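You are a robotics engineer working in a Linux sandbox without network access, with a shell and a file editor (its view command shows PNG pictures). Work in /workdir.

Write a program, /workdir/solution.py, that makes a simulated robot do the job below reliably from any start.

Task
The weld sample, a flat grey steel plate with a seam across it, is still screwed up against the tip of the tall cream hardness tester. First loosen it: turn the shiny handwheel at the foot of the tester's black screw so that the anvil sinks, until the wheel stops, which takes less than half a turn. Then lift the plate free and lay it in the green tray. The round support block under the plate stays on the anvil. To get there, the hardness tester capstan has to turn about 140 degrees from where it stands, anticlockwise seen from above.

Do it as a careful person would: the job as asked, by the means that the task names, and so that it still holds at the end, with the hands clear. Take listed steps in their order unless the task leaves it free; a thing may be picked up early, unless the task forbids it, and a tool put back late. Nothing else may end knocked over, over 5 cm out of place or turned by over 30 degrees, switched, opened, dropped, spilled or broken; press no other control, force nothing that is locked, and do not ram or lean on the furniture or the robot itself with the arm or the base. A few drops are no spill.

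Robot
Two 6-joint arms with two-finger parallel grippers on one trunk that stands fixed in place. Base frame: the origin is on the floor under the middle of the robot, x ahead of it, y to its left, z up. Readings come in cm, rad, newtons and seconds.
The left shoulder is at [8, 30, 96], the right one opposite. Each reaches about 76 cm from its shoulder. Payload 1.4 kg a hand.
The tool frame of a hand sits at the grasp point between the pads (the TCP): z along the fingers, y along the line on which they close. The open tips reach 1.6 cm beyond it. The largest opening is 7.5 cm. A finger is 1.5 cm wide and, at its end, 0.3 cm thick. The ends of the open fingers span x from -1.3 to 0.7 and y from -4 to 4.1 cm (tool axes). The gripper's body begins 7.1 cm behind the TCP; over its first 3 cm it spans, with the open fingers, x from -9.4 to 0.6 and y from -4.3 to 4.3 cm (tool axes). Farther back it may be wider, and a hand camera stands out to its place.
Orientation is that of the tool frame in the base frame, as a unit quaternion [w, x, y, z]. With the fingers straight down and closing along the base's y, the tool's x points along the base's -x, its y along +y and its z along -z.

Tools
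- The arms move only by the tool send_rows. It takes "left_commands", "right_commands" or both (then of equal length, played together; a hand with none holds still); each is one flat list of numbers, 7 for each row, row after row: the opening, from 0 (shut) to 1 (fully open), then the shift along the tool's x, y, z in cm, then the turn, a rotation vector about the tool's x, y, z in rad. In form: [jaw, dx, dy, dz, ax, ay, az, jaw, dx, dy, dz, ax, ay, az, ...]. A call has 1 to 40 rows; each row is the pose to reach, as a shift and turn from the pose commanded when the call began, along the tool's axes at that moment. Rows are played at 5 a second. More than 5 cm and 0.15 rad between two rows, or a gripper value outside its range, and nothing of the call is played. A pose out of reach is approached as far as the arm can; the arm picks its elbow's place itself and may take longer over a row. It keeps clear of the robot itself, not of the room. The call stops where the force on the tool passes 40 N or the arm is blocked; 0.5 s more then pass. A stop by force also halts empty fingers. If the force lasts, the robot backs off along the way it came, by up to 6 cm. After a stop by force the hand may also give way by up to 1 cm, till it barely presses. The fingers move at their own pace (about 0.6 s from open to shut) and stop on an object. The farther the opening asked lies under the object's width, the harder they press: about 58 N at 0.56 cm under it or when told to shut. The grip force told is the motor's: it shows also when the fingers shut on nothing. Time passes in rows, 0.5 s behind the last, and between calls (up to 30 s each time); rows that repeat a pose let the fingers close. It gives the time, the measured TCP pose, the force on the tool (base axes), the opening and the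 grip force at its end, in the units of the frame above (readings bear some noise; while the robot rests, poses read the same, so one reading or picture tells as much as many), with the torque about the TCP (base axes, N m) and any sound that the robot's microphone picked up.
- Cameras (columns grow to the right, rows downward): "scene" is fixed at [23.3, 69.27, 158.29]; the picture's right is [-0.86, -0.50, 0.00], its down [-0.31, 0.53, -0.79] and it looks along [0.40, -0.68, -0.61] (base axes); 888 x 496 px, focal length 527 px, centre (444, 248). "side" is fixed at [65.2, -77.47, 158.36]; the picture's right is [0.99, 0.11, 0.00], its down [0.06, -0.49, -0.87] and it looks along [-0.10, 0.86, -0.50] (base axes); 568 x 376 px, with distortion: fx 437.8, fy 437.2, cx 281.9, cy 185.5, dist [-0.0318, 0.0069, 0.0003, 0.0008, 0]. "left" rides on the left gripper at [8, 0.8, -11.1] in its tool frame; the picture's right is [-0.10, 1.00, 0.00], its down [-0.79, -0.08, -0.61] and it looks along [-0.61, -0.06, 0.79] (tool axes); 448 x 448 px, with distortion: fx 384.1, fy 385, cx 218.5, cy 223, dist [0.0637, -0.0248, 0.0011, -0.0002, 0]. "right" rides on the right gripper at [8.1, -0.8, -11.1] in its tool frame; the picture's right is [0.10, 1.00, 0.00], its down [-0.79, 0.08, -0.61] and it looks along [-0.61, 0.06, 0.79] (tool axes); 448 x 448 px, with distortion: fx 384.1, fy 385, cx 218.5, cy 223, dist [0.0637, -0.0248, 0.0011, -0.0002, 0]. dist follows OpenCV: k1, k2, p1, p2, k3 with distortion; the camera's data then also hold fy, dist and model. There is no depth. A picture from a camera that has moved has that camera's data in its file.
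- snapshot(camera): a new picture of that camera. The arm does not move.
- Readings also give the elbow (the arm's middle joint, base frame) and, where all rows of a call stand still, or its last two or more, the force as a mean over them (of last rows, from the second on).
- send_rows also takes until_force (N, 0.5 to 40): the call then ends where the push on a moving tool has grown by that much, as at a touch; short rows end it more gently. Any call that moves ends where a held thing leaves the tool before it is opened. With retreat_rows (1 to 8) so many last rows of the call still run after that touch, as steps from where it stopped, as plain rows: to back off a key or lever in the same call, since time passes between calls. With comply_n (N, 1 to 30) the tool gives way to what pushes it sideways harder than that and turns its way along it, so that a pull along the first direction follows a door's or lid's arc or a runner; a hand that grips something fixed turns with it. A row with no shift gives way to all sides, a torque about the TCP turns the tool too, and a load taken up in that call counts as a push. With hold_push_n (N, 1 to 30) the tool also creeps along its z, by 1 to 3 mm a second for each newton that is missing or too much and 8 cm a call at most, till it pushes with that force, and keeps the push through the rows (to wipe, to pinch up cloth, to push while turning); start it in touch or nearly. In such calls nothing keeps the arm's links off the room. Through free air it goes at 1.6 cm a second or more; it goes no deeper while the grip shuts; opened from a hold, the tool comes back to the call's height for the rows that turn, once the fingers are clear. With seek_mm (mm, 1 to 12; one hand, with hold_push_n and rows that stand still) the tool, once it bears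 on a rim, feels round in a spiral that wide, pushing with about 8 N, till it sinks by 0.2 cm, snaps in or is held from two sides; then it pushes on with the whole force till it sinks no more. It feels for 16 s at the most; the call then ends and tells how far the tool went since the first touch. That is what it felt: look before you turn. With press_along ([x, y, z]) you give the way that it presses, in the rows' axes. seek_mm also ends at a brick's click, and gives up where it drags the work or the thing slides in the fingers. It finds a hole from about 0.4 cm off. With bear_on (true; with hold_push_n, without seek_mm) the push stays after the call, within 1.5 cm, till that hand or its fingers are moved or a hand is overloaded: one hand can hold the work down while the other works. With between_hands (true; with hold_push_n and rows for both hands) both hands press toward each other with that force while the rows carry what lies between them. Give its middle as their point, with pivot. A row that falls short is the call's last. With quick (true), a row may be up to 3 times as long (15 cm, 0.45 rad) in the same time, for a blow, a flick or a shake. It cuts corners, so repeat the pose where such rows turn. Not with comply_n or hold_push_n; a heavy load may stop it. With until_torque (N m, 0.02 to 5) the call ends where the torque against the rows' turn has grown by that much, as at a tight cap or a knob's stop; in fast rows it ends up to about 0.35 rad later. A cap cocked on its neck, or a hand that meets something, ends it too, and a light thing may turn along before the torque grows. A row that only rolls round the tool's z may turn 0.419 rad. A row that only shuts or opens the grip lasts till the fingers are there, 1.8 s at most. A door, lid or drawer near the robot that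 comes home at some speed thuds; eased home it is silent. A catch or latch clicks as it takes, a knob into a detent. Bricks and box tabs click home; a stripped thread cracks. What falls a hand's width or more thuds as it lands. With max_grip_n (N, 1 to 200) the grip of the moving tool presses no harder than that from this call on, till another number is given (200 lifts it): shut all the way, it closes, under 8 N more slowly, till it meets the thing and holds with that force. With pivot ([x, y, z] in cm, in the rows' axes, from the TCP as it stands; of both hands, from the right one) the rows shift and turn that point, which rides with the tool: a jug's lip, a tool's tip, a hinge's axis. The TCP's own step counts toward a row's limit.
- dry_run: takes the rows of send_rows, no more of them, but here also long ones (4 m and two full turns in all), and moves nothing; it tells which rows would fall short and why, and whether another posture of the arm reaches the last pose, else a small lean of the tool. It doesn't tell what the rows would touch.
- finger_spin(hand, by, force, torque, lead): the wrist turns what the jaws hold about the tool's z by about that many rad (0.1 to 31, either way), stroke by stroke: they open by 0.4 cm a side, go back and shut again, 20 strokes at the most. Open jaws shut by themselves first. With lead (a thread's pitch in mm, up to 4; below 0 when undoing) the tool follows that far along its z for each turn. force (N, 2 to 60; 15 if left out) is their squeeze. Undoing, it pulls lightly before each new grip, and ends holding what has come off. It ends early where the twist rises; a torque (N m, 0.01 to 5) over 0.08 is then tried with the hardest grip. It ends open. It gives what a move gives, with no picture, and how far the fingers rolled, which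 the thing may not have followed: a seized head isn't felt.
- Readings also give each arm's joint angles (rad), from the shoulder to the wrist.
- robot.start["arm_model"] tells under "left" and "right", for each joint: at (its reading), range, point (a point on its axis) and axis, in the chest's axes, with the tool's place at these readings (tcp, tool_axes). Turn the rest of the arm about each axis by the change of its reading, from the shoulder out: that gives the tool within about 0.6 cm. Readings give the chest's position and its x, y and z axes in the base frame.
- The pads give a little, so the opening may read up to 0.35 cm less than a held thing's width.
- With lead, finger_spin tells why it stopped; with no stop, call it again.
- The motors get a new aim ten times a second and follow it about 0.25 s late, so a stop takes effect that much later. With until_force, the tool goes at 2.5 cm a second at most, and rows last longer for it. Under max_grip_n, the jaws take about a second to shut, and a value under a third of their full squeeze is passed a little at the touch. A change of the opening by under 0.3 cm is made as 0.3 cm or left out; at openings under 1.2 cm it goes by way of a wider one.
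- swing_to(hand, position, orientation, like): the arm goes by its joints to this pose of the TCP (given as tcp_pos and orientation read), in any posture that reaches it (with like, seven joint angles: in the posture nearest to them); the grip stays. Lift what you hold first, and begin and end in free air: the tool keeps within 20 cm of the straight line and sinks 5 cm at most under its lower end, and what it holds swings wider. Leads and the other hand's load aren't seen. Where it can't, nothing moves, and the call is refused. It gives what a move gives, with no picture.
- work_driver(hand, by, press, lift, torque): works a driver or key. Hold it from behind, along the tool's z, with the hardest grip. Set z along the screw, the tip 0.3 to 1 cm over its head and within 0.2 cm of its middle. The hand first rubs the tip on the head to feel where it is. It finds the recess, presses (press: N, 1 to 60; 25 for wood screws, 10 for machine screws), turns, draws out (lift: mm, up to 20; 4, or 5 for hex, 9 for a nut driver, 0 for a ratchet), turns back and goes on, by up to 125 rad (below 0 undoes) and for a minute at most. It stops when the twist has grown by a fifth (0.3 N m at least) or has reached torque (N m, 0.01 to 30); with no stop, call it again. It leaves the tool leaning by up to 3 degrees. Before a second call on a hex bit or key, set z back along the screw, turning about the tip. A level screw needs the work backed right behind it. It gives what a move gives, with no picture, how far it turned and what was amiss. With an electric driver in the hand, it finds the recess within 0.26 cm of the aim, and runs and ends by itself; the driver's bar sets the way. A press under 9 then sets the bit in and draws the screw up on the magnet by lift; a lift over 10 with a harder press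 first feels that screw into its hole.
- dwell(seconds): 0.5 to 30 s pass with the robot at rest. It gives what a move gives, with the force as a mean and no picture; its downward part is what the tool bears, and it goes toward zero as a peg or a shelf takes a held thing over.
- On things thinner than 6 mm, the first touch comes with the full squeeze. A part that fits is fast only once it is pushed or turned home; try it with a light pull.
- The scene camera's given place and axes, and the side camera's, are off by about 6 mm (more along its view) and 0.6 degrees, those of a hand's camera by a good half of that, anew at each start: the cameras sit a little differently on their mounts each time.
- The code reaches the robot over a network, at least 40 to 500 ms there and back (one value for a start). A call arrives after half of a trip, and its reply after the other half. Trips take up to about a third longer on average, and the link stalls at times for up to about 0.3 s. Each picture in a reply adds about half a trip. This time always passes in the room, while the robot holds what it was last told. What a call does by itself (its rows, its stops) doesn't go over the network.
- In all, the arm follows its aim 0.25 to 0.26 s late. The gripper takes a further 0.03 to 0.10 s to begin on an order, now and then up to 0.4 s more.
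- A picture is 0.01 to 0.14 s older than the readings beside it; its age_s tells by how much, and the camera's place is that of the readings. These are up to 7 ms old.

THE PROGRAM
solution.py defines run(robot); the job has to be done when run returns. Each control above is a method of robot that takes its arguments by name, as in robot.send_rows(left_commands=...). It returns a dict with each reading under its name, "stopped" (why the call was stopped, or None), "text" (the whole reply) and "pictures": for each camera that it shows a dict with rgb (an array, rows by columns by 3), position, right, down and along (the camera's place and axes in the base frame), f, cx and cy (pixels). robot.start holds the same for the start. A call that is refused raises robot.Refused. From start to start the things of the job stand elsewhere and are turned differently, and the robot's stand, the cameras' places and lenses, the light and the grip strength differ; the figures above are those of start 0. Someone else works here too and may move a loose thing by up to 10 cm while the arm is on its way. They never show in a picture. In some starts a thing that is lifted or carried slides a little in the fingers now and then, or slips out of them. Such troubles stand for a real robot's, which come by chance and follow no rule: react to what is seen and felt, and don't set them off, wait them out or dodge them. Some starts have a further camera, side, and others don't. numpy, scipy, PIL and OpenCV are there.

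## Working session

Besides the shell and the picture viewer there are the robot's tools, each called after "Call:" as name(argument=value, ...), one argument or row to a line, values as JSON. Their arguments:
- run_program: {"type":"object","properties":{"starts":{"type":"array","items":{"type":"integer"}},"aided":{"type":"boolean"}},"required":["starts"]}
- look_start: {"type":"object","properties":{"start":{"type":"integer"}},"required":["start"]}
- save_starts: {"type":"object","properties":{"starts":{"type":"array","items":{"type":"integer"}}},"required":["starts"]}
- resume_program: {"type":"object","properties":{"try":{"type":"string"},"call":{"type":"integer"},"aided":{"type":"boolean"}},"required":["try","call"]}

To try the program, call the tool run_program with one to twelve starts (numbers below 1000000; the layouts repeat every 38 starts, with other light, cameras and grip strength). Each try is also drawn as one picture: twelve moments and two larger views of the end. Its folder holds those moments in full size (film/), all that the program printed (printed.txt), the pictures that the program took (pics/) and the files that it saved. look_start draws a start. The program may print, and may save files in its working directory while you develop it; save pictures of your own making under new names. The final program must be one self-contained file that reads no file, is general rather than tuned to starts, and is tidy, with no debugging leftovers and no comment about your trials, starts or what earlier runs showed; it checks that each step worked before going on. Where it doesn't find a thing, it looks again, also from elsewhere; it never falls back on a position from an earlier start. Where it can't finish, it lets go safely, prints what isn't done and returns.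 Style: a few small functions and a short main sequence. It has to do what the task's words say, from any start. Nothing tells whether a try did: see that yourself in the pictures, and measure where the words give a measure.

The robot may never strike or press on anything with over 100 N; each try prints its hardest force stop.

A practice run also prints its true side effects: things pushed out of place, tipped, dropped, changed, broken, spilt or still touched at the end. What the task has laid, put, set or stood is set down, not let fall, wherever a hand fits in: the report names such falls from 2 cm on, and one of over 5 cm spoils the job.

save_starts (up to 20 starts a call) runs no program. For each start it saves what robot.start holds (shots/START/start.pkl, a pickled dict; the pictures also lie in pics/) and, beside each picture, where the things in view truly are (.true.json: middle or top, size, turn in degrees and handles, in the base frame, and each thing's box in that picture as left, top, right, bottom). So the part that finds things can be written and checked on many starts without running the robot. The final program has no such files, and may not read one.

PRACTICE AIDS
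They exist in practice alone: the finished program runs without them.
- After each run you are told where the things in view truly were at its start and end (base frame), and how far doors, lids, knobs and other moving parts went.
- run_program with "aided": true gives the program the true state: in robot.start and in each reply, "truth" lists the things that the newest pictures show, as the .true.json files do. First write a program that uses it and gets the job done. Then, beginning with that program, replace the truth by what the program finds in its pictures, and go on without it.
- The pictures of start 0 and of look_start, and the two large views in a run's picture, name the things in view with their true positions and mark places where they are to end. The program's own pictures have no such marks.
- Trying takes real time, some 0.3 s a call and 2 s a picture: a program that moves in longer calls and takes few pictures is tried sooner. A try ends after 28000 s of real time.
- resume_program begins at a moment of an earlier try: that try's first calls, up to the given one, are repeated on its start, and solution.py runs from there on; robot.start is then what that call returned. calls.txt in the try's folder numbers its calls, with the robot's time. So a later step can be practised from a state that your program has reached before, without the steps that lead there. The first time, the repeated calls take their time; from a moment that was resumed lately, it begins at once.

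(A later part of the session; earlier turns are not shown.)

View /workdir/v/m0.png

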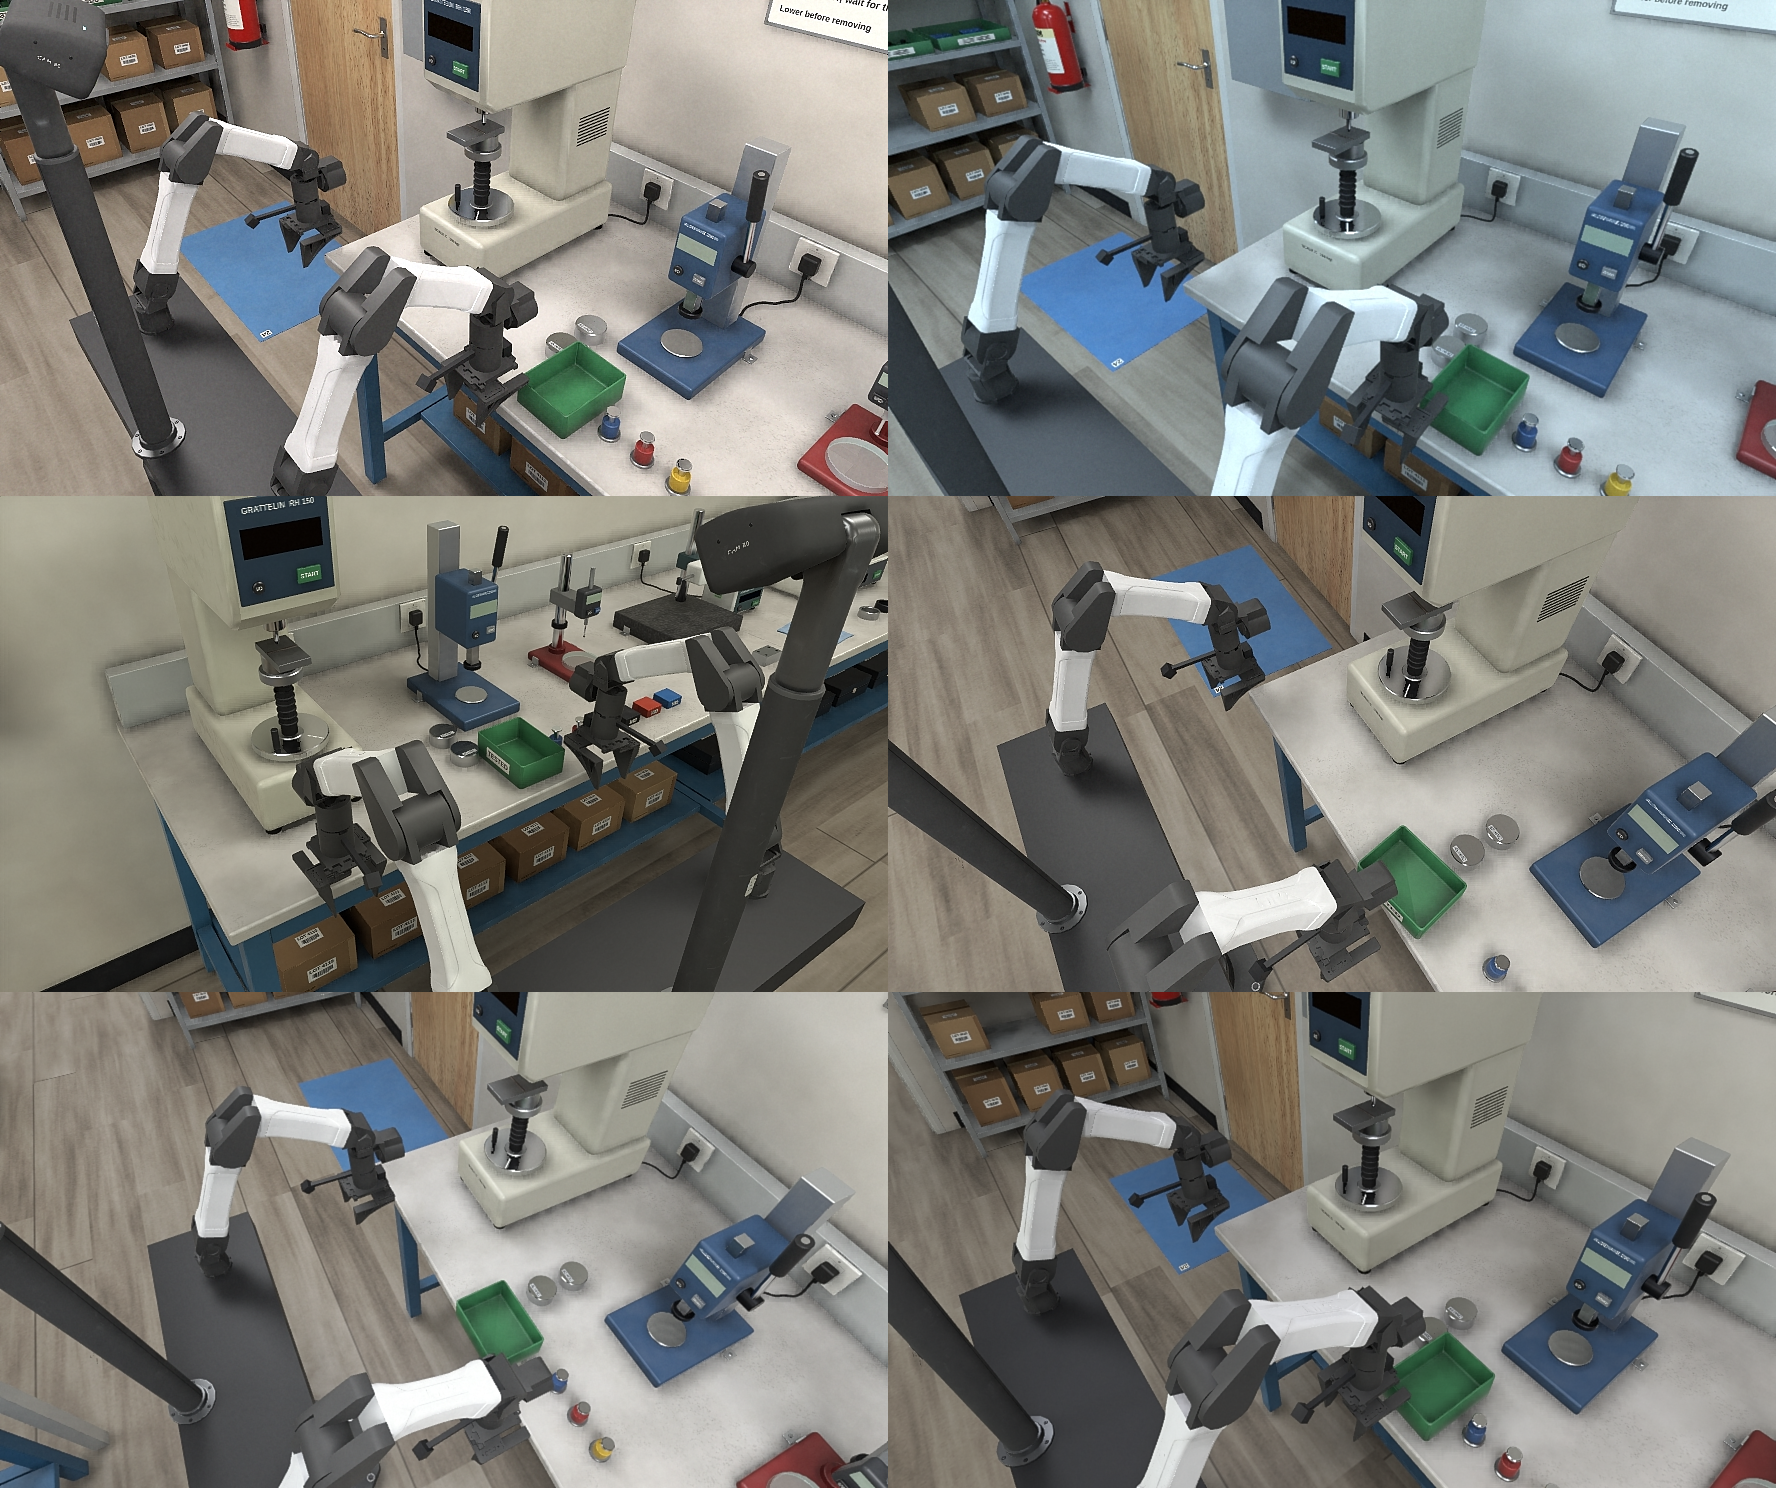

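View /workdir/v/m1.png

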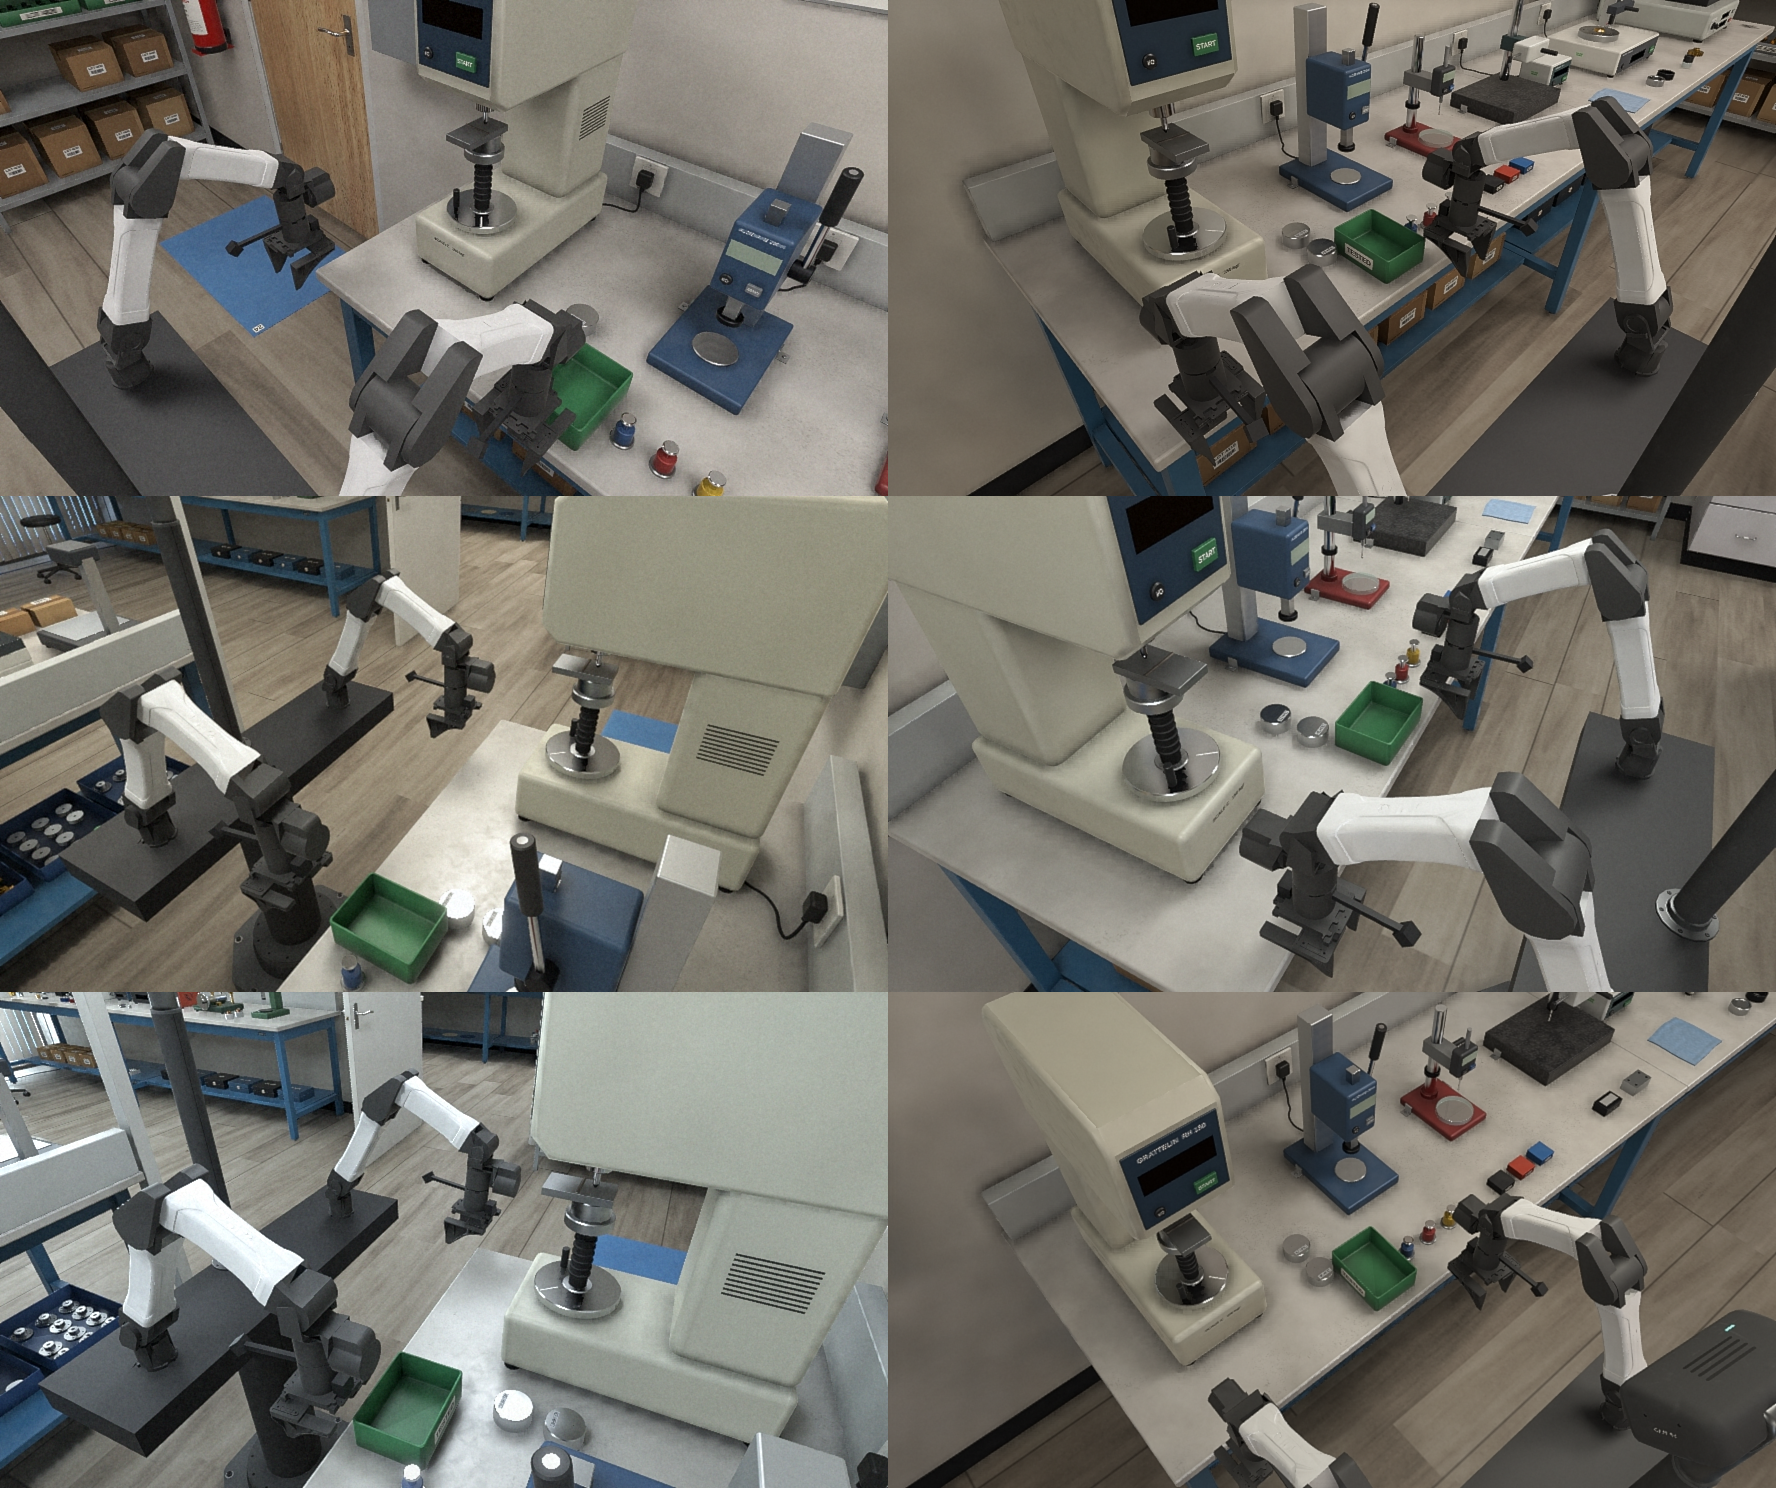

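View /workdir/v/m2.png

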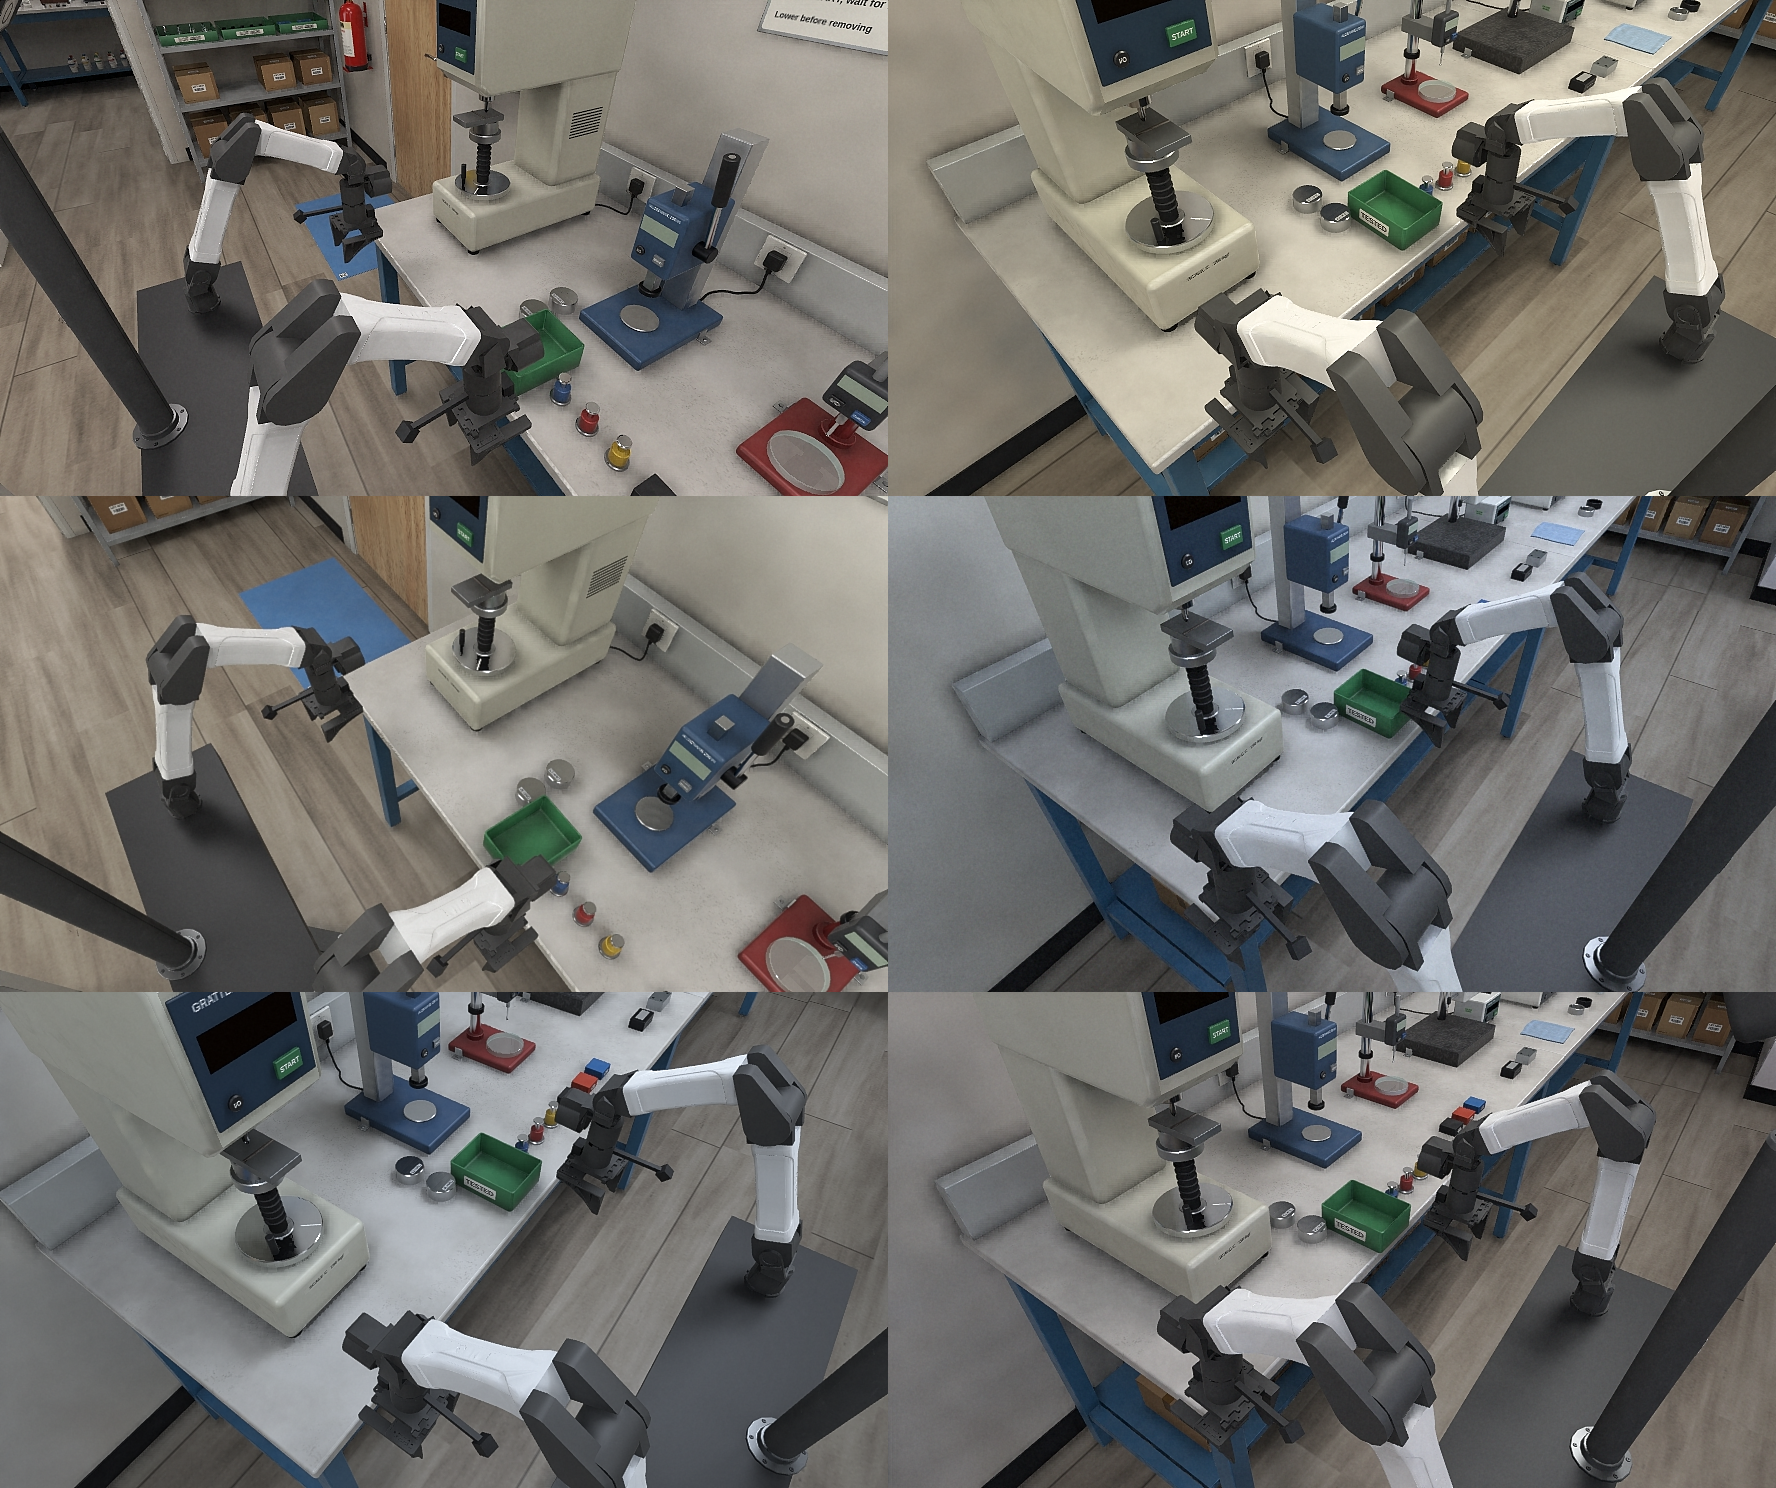

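```bash
cd /workdir; cat > cam.py <<'E'
import numpy as np, cv2, pickle, json
def project(p,P):
    P=np.asarray(P,float)-p['position']
    x=P@p['right'];y=P@p['down'];z=P@p['along']
    x=x/z;y=y/z
    if 'dist' in p:
        k1,k2,p1,p2,k3=p['dist'];r2=x*x+y*y
        g=1+k1*r2+k2*r2*r2+k3*r2**3
        x,y=x*g+2*p1*x*y+p2*(r2+2*x*x),y*g+p1*(r2+2*y*y)+2*p2*x*y
    return np.stack([p['f']*x+p['cx'],p.get('fy',p['f'])*y+p['cy']],-1)
def load(s):
    d=pickle.load(open(f'shots/{s}/start.pkl','rb'));T={}
    for c in d['pictures']:
        for t in json.load(open(f'shots/{s}/pics/000_{c}.true.json'))['things']: T[t['name']]=t
    return d,T
E
python3 -c "
from cam import *
ims=[]
for s,c in [(10,'scene'),(11,'scene'),(7,'scene'),(8,'scene'),(14,'scene'),(0,'scene')]:
    d,T=load(s);p=d['pictures'][c]
    u,v=project(p,np.array(T['hardness tester capstan']['pivot'])+[0,0,11]).astype(int)
    im=p['rgb'][max(v-110,0):max(v-110,0)+220,u-80:u+80,::-1]
    ims.append(cv2.resize(im,None,fx=3.5,fy=3.5,interpolation=cv2.INTER_CUBIC))
cv2.imwrite('v/z.png',np.vstack([np.hstack(ims[:3]),np.hstack(ims[3:])]))
"
```

```text
(no output)
```

View /workdir/v/z.png

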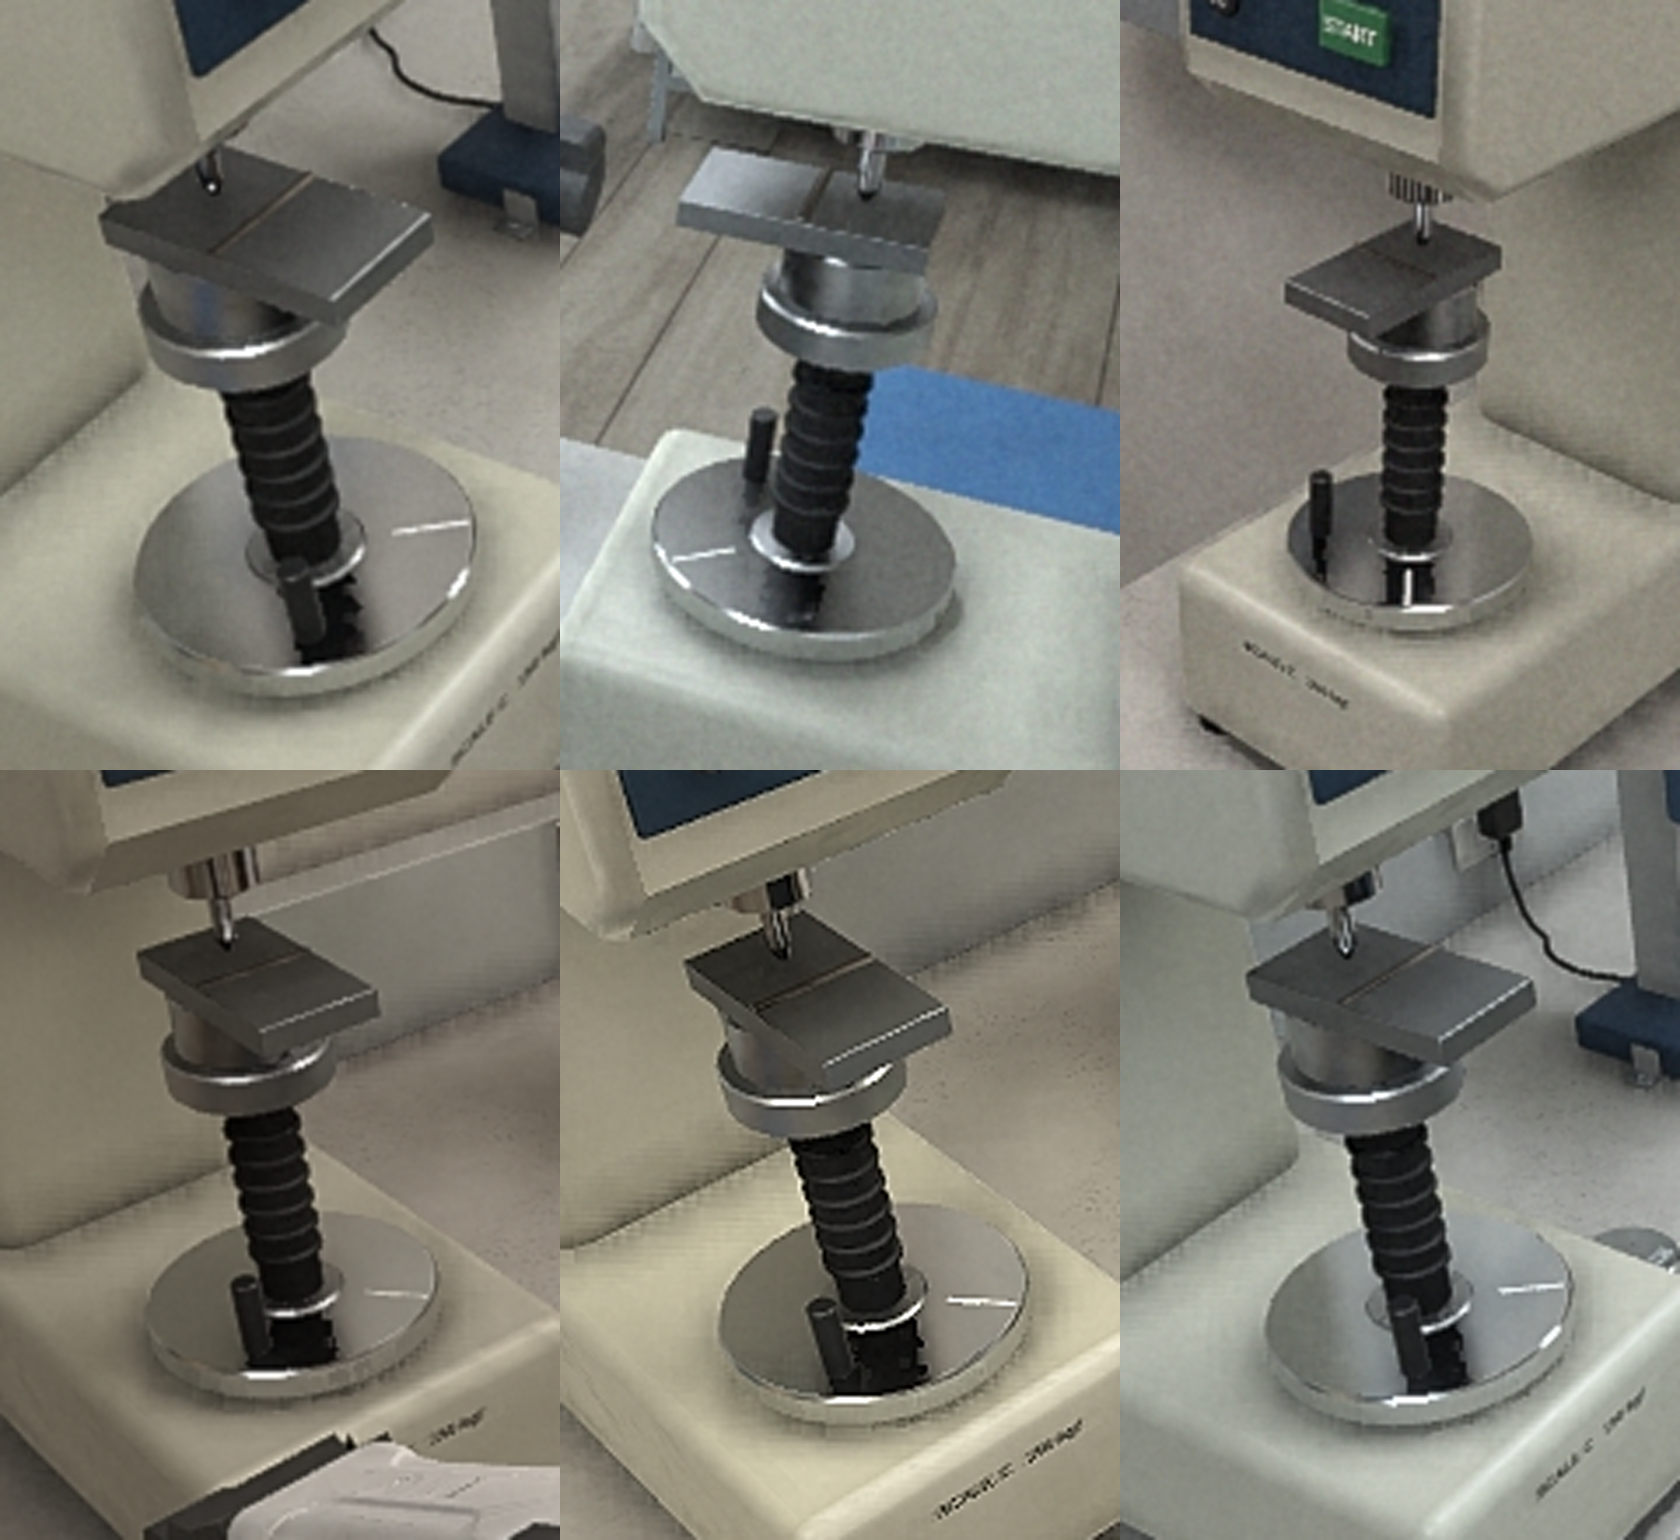

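```bash
cd /workdir; cat > kin.py <<'E'
import numpy as np, pickle
from scipy.spatial.transform import Rotation as Rot
AM=pickle.load(open('/workdir/shots/0/start.pkl','rb'))['arm_model']
CH=np.array([0,0,96.])
J=[0,1,3,4,5,6]
def rod(v):
    return Rot.from_rotvec(v).as_matrix()
def fk(h,q):
    m=AM[h];R=np.eye(3);t=CH.copy();ax=[];pt=[]
    for k,j in enumerate(J):
        a=np.array(m['axis'][j]);a/=np.linalg.norm(a);p=np.array(m['point'][j])
        ax.append(R@a);pt.append(R@p+t)
        Q=rod(a*(q[k]-m['at'][j]))
        t=t+R@(p-Q@p);R=R@Q
    return R@m['tcp']+t,R@np.array(m['tool_axes']).T,np.array(ax),np.array(pt)
def ik(h,p,R,q0=None):
    m=AM[h];q=np.array(m['at'])[J] if q0 is None else q0.copy();rg=np.array(m['range'])[J]
    for i in range(80):
        a,B,ax,pt=fk(h,q)
        e=np.r_[p-a,20*Rot.from_matrix(R@B.T).as_rotvec()]
        if np.linalg.norm(e)<.01:break
        Jm=np.vstack([np.cross(ax,a-pt).T,20*ax.T])
        d=np.linalg.solve(Jm.T@Jm+1*np.eye(6),Jm.T@e)
        q=np.clip(q+d*min(1,.3/np.abs(d).max()),rg[:,0],rg[:,1])
    return q,np.linalg.norm(e)
def tool(yaw,pitch,roll=0):
    y,p,r=np.radians([yaw,pitch,roll])
    z=np.array([np.cos(p),0,-np.sin(p)]);x=np.array([-np.sin(p),0,-np.cos(p)])
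    return rod([0,0,y])@np.c_[x,np.cross(z,x),z]@rod([0,0,r])
if __name__=='__main__':
    np.set_printoptions(precision=2,suppress=True,linewidth=150)
    for piv in [(79.2,20),(79.2,25),(74.2,5),(74.2,25)]:
        for h in ['left','right']:
            print(piv,h)
            for nm,off in [('peg129',(-3.4,4.2,104)),('peg200',(-5.1,-1.8,104)),('peg270',(-.7,-5.4,104)),('plate',(-4.5,0,119.4))]:
                p=np.array([piv[0]+off[0],piv[1]+off[1],off[2]])
                rad=np.degrees(np.arctan2(p[1]-(30 if h=='left' else -30),p[0]-6))
                out=[]
                for yaw in (rad,0):
                    ok=[pi for pi in range(-20,60,5) if ik(h,p,tool(yaw,pi))[1]<.05]
                    out.append((round(yaw),ok[:1]+ok[-1:]))
                print('   ',nm,out)
E
python3 kin.py
python3 -c "
from cam import *
ims=[]
for s,c in [(9,'scene'),(11,'scene'),(7,'side'),(1,'side'),(8,'scene'),(13,'scene')]:
    d,T=load(s);p=d['pictures'][c];print(s,c,p['position'],T['hardness tester capstan']['pivot'])
"
```

```text
(79.2, 20) left
    peg129 [(-5, [-20, 20]), (0, [-20, 20])]
    peg200 [(-10, [-20, 20]), (0, [-20, 20])]
    peg270 [(-12, [-20, 5]), (0, [-20, 5])]
    plate [(-8, [-20, 0]), (0, [-20, -5])]
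(79.2, 20) right
    peg129 [(38, []), (0, [])]
    peg200 [(35, []), (0, [])]
    peg270 [(32, []), (0, [])]
    plate [(36, []), (0, [])]
(79.2, 25) left
    peg129 [(-1, [-20, 20]), (0, [-20, 20])]
    peg200 [(-6, [-20, 25]), (0, [-20, 25])]
    peg270 [(-8, [-20, 10]), (0, [-20, 10])]
    plate [(-4, [-20, 0]), (0, [-20, 0])]
(79.2, 25) right
    peg129 [(40, []), (0, [])]
    peg200 [(38, []), (0, [])]
    peg270 [(34, []), (0, [])]
    plate [(39, []), (0, [])]
(74.2, 5) left
    peg129 [(-18, [-20, 25]), (0, [-20, 20])]
    peg200 [(-23, [-20, 25]), (0, [-20, 20])]
    peg270 [(-24, [-20, 5]), (0, [-20, 0])]
    plate [(-21, [-20, 0]), (0, [-20, -5])]
(74.2, 5) right
    peg129 [(31, [-20, 0]), (0, [])]
    peg200 [(28, [-20, 15]), (0, [-20, 10])]
    peg270 [(24, [-20, 10]), (0, [-20, 0])]
    plate [(29, [-20, -15]), (0, [])]
(74.2, 25) left
    peg129 [(-1, [-20, 30]), (0, [-20, 30])]
    peg200 [(-6, [-20, 35]), (0, [-20, 35])]
    peg270 [(-9, [-20, 25]), (0, [-20, 25])]
    plate [(-4, [-20, 10]), (0, [-20, 10])]
(74.2, 25) right
    peg129 [(42, []), (0, [])]
    peg200 [(40, []), (0, [])]
    peg270 [(36, []), (0, [])]
    plate [(41, []), (0, [])]
9 scene [ 95.43 -68.2  164.05] [79.2, 20.0, 99.0]
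11 scene [ 82.74 -71.07 156.61] [74.2, 5.0, 99.0]
7 side [ 82.2  -73.14 165.84] [74.2, 5.0, 99.0]
1 side [ 92.38 -78.33 162.12] [74.2, 5.0, 99.0]
8 scene [ -1.89  51.97 157.59] [74.2, 15.0, 99.0]
13 scene [ 17.29 -64.67 159.62] [79.2, 25.0, 99.0]
```

```bash
cd /workdir; cat > lib.py <<'E'
import numpy as np, cv2, pickle
from scipy.spatial.transform import Rotation as Rot
np.set_printoptions(precision=2,suppress=True,linewidth=170)
def rod(v): return Rot.from_rotvec(v).as_matrix()
def rv(R): return Rot.from_matrix(R).as_rotvec()
def tool(yaw,pitch,roll=0):
    y,p,r=np.radians([yaw,pitch,roll])
    z=np.array([np.cos(p),0,-np.sin(p)]);x=np.array([-np.sin(p),0,-np.cos(p)])
    return rod([0,0,y])@np.c_[x,np.cross(z,x),z]@rod([0,0,r])
def quat(q): return Rot.from_quat(np.roll(q,-1)).as_matrix()
LOG=[]
class Arm:
    def __init__(s,robot,h):
        s.robot=robot;s.h=h;s.jaw=robot.start[h+'_width']/7.5;s.read(robot.start)
    def read(s,r):
        s.r=r;s.p=np.array(r[s.h+'_tcp_pos']);s.R=quat(r[s.h+'_orientation']);s.F=np.array(r[s.h+'_ft_force']);s.w=r[s.h+'_width']
    def path(s,poses,**kw):
        rows=[]
        for p,R in poses: rows+=[s.jaw,*(s.R.T@(p-s.p)),*rv(s.R.T@R)]
        r=s.robot.send_rows(**{s.h+'_commands':[float(v) for v in rows]},**kw);s.read(r)
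        p,R=poses[-1]
        print(f"t={r['clock']:.1f} {s.h} p",s.p,'err',s.p-p,np.degrees(rv(s.R@R.T)),'F',s.F,'M',r[s.h+'_moment'],'w',s.w,r[s.h+'_gripper_force'],r['stopped'] or '',list(r['pictures']))
        return r
    def go(s,p,R=None,jaw=None,step=2.5,**kw):
        p=np.array(p,float);R=s.R if R is None else R
        if jaw is not None: s.jaw=jaw
        v=rv(s.R.T@R);n=int(min(40,max(1,np.ceil(np.linalg.norm(p-s.p)/step),np.ceil(np.linalg.norm(v)/.11))))
        return s.path([(s.p+(p-s.p)*k/n,s.R@rod(v*k/n)) for k in range(1,n+1)],**kw)
def snap(robot,cam,tag):
    r=robot.snapshot(camera=cam);LOG.append((tag,cam,r));pickle.dump(LOG,open('log.pkl','wb'));return r
def truth(r,name):
    for t in r.get('truth',[]):
        if t['name']==name: return t
E
cat > mk.sh <<'E'
#!/bin/bash
cat lib.py $1 > solution.py
E
chmod +x mk.sh
cat > e1.py <<'E'
def run(robot):
    L=Arm(robot,'left')
    piv=np.array(truth(robot.start,'hardness tester capstan')['pivot'])
    r=L.go([40,28,104],tool(0,70));print(r['text']);print(r.keys())
    for k,(d,o) in enumerate([((-27,0,3),(0,60,0)),((-24,0,12),(0,40,0)),((-24,0,20),(0,15,0)),((-18,0,20.2),(0,0,0)),((-12,0,20.2),(0,-5,0)),((-16,0,20.2),(0,0,90)),((-18,0,20.2),(0,0,0)),((-16,0,20.2),(0,0,-90)),((-20,3,7),(0,0,-90)),((-20,3,7),(0,10,0)),((-20,3,7),(0,0,90))]):
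        L.go(piv+d,tool(*o));L.go(piv+d,tool(*o))
        print(L.r['left_joint angles'])
        snap(robot,'left',k)
        if k in (4,5,8,9): snap(robot,'side',k);snap(robot,'scene',k)
E
./mk.sh e1.py
```

```text
(no output)
```

Call:
run_program(
  starts=[11],
  aided=true,
)

```text
start 11: the program ran to its end; ended at 44 s after 42 calls; force stops 0; side effects: none; picture: runs/002_start11/film.png
truly, at the start (base frame, cm): hardness tester capstan middle [74.1, 5.1, 100.2], turned to 140.4 degrees (shut 0.0, open 1260.0); weld sample middle [72.0, 5.0, 119.2], turned -180.0 degrees; tested tray inside top [55.1, -22.4, 86.4], turned 91.0 degrees; tested tray middle [55.1, -22.4, 89.0], turned 91.0 degrees; spring plunger middle [61.5, -34.0, 87.8], turned -90.0 degrees; blue plunger pin middle [61.5, -34.0, 90.4], slid to -0.0 (shut 0.0, open 1.8); spring plunger middle [61.5, -41.0, 87.8], turned -90.0 degrees; red plunger pin middle [61.5, -41.0, 90.4], slid to -0.0 (shut 0.0, open 1.8); spring plunger middle [61.5, -48.0, 87.8], turned -90.0 degrees; hardness test block middle [70.0, -15.0, 87.5], turned -90.0 degrees; hardness test block middle [78.5, -15.0, 87.5], turned -90.0 degrees; spring tester power button middle [78.4, -42.8, 107.5], slid to -0.0 (shut 0.0, open 0.3)
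truly, at the end (base frame, cm): hardness tester capstan middle [74.1, 5.1, 100.2], turned to 140.4 degrees (shut 0.0, open 1260.0); weld sample middle [72.0, 5.0, 119.2], turned -180.0 degrees; tested tray inside top [55.1, -22.4, 86.4], turned 91.0 degrees; tested tray middle [55.1, -22.4, 89.0], turned 91.0 degrees; hardness tester anvil middle [74.2, 5.0, 108.3], slid to 0.39 (shut 0.0, open 3.5); spring plunger middle [61.5, -34.0, 87.8], turned -90.0 degrees; blue plunger pin middle [61.5, -34.0, 90.4], slid to -0.0 (shut 0.0, open 1.8); hardness test block middle [74.2, 5.0, 116.9], turned -180.0 degrees; spring plunger middle [61.5, -41.0, 87.8], turned -90.0 degrees; red plunger pin middle [61.5, -41.0, 90.4], slid to -0.0 (shut 0.0, open 1.8); hardness tester indenter middle [74.2, 5.0, 122.4], slid to -0.0 (shut 0.0, open 0.6); spring plunger middle [61.5, -48.0, 87.8], turned -90.0 degrees; hardness tester power button middle [64.6, 10.0, 134.7], slid to -0.0 (shut 0.0, open 0.3); hardness test block middle [70.0, -15.0, 87.5], turned -90.0 degrees; hardness tester start button middle [64.6, 1.5, 135.2], slid to -0.0 (shut 0.0, open 0.3); hardness test block middle [78.5, -15.0, 87.5], turned -90.0 degrees
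truly, parts that move: hardness tester capstan turns from 0 (shut) to 1260 (open) degrees: 140.4 at the start, 140.4 to 140.4 on the way, 140.4 at the end; blue plunger pin slides from 0 (shut) to 18 (open) mm: -0 at the start, -0 to -0 on the way, -0 at the end; red plunger pin slides from 0 (shut) to 18 (open) mm: -0 at the start, -0 to -0 on the way, -0 at the end; spring tester power button slides from 0 (shut) to 3 (open) mm: -0 at the start, -0 to -0 on the way, -0 at the end; hardness tester anvil slides from 0 (shut) to 35 (open) mm: 3.9 at the start, 3.9 to 3.9 on the way, 3.9 at the end; hardness tester power button slides from 0 (shut) to 3 (open) mm: -0 at the start, -0 to -0 on the way, -0 at the end; hardness tester indenter slides from 0 (shut) to 6 (open) mm: -0 at the start, -0 to -0 on the way, -0 at the end; hardness tester start button slides from 0 (shut) to 3 (open) mm: -0 at the start, -0 to -0 on the way, -0 at the end
.08] F [ 3.6 -3.8  3.6] M [0.01, 0.11, -0.02] w 7.49 0.1  []
t=13.2 left p [ 56.15   5.03 119.22] err [-0.05  0.03  0.02] [ 0.08 -0.32  0.08] F [ 0.9 -0.5  2.7] M [0.05, 0.08, 0.04] w 7.49 0.0  []
[0.642, 0.279, 0.0, 1.447, -0.162, 2.215, -0.005]
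t=14.6 left p [ 62.16   4.91 118.73] err [-0.04 -0.09 -0.47] [-0.08  0.7   0.08] F [-8.2  5.1 -4.9] M [-0.02, 0.01, 0.03] w 7.49 0.0  []
t=15.5 left p [ 62.26   4.99 119.16] err [ 0.06 -0.01 -0.04] [ 0.09 -0.27 -0.24] F [-5.3  2.1 -2.1] M [-0.04, 0.04, 0.04] w 7.49 0.0  []
[0.565, 0.473, 0.0, 1.267, -0.276, 2.129, -0.058]
t=19.8 left p [ 58.92   5.07 118.27] err [ 0.72  0.07 -0.93] [0.92 1.15 0.  ] F [ 7.9 -6.   1.8] M [0.07, 0.09, 0.0] w 7.49 0.0  []
t=20.7 left p [ 58.24   4.88 119.39] err [ 0.04 -0.12  0.19] [-0.23 -0.34 -0.11] F [ 5.4 -3.3  1.7] M [0.02, 0.07, -0.07] w 7.49 0.1  []
[0.691, 0.454, 0.0, 1.375, -0.265, 2.26, -1.573]
t=25.0 left p [ 55.9    4.84 119.33] err [-0.3  -0.16  0.13] [ 0.24 -0.16  0.24] F [ 3.8 -3.2  1.7] M [0.08, 0.03, -0.03] w 7.49 0.2  []
t=25.9 left p [ 56.11   5.13 119.28] err [-0.09  0.13  0.08] [ 0.16 -0.16  0.16] F [ 2.9 -2.5  1.3] M [0.07, 0.05, 0.03] w 7.49 0.1  []
[0.641, 0.278, 0.0, 1.445, -0.157, 2.217, -0.005]
t=29.8 left p [ 57.97   5.1  119.95] err [-0.23  0.1   0.75] [-0.52 -0.29 -0.06] F [ 1.2 -0.3  1.3] M [0.06, 0.02, 0.03] w 7.49 0.1  []
t=30.6 left p [ 58.11   5.02 119.63] err [-0.09  0.02  0.43] [-0.57 -0.57 -0.  ] F [-1.9  1.   0.1] M [0.0, -0.03, 0.06] w 7.49 0.1  []
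[0.525, 0.25, 0.0, 1.653, -0.344, 2.096, 1.576]
t=32.7 left p [ 54.37   8.03 105.92] err [ 0.17  0.03 -0.08] [-0.11 -0.   -0.11] F [-0.7  0.6  1.4] M [-0.04, -0.02, 0.02] w 7.49 0.0  []
t=33.5 left p [ 54.31   8.03 105.75] err [ 0.11  0.03 -0.25] [-0.    0.23 -0.23] F [ 1.8 -0.5  1.3] M [0.02, 0.01, 0.01] w 7.49 0.0  []
[0.504, 0.267, 0.0, 2.211, -0.904, 2.072, 1.574]
t=37.9 left p [ 53.99   8.25 105.67] err [-0.21  0.25 -0.33] [-0.31 -0.02  0.19] F [-1.7  1.4 -1.1] M [-0.1, -0.11, -0.02] w 7.49 0.1  []
t=38.8 left p [ 54.25   7.96 106.04] err [ 0.05 -0.04  0.04] [ 0.    0.14 -0.  ] F [-6.1  6.3 -2.3] M [-0.09, -0.07, -0.03] w 7.49 0.1  []
[0.593, 0.225, 0.0, 1.862, -0.305, 2.155, 0.117]
t=43.0 left p [ 54.3    8.1  106.39] err [0.1  0.1  0.39] [ 0.46 -0.11  0.57] F [-1.   0.6  3.6] M [0.02, 0.08, 0.01] w 7.49 0.0  []
t=43.9 left p [ 54.21   8.07 105.99] err [ 0.01  0.07 -0.01] [-0.06 -0.06  0.06] F [-2.7  2.3  1.8] M [0.12, 0.04, 0.03] w 7.49 0.0  []
[0.695, 0.422, 0.0, 1.981, -0.831, 2.267, -1.571]
```

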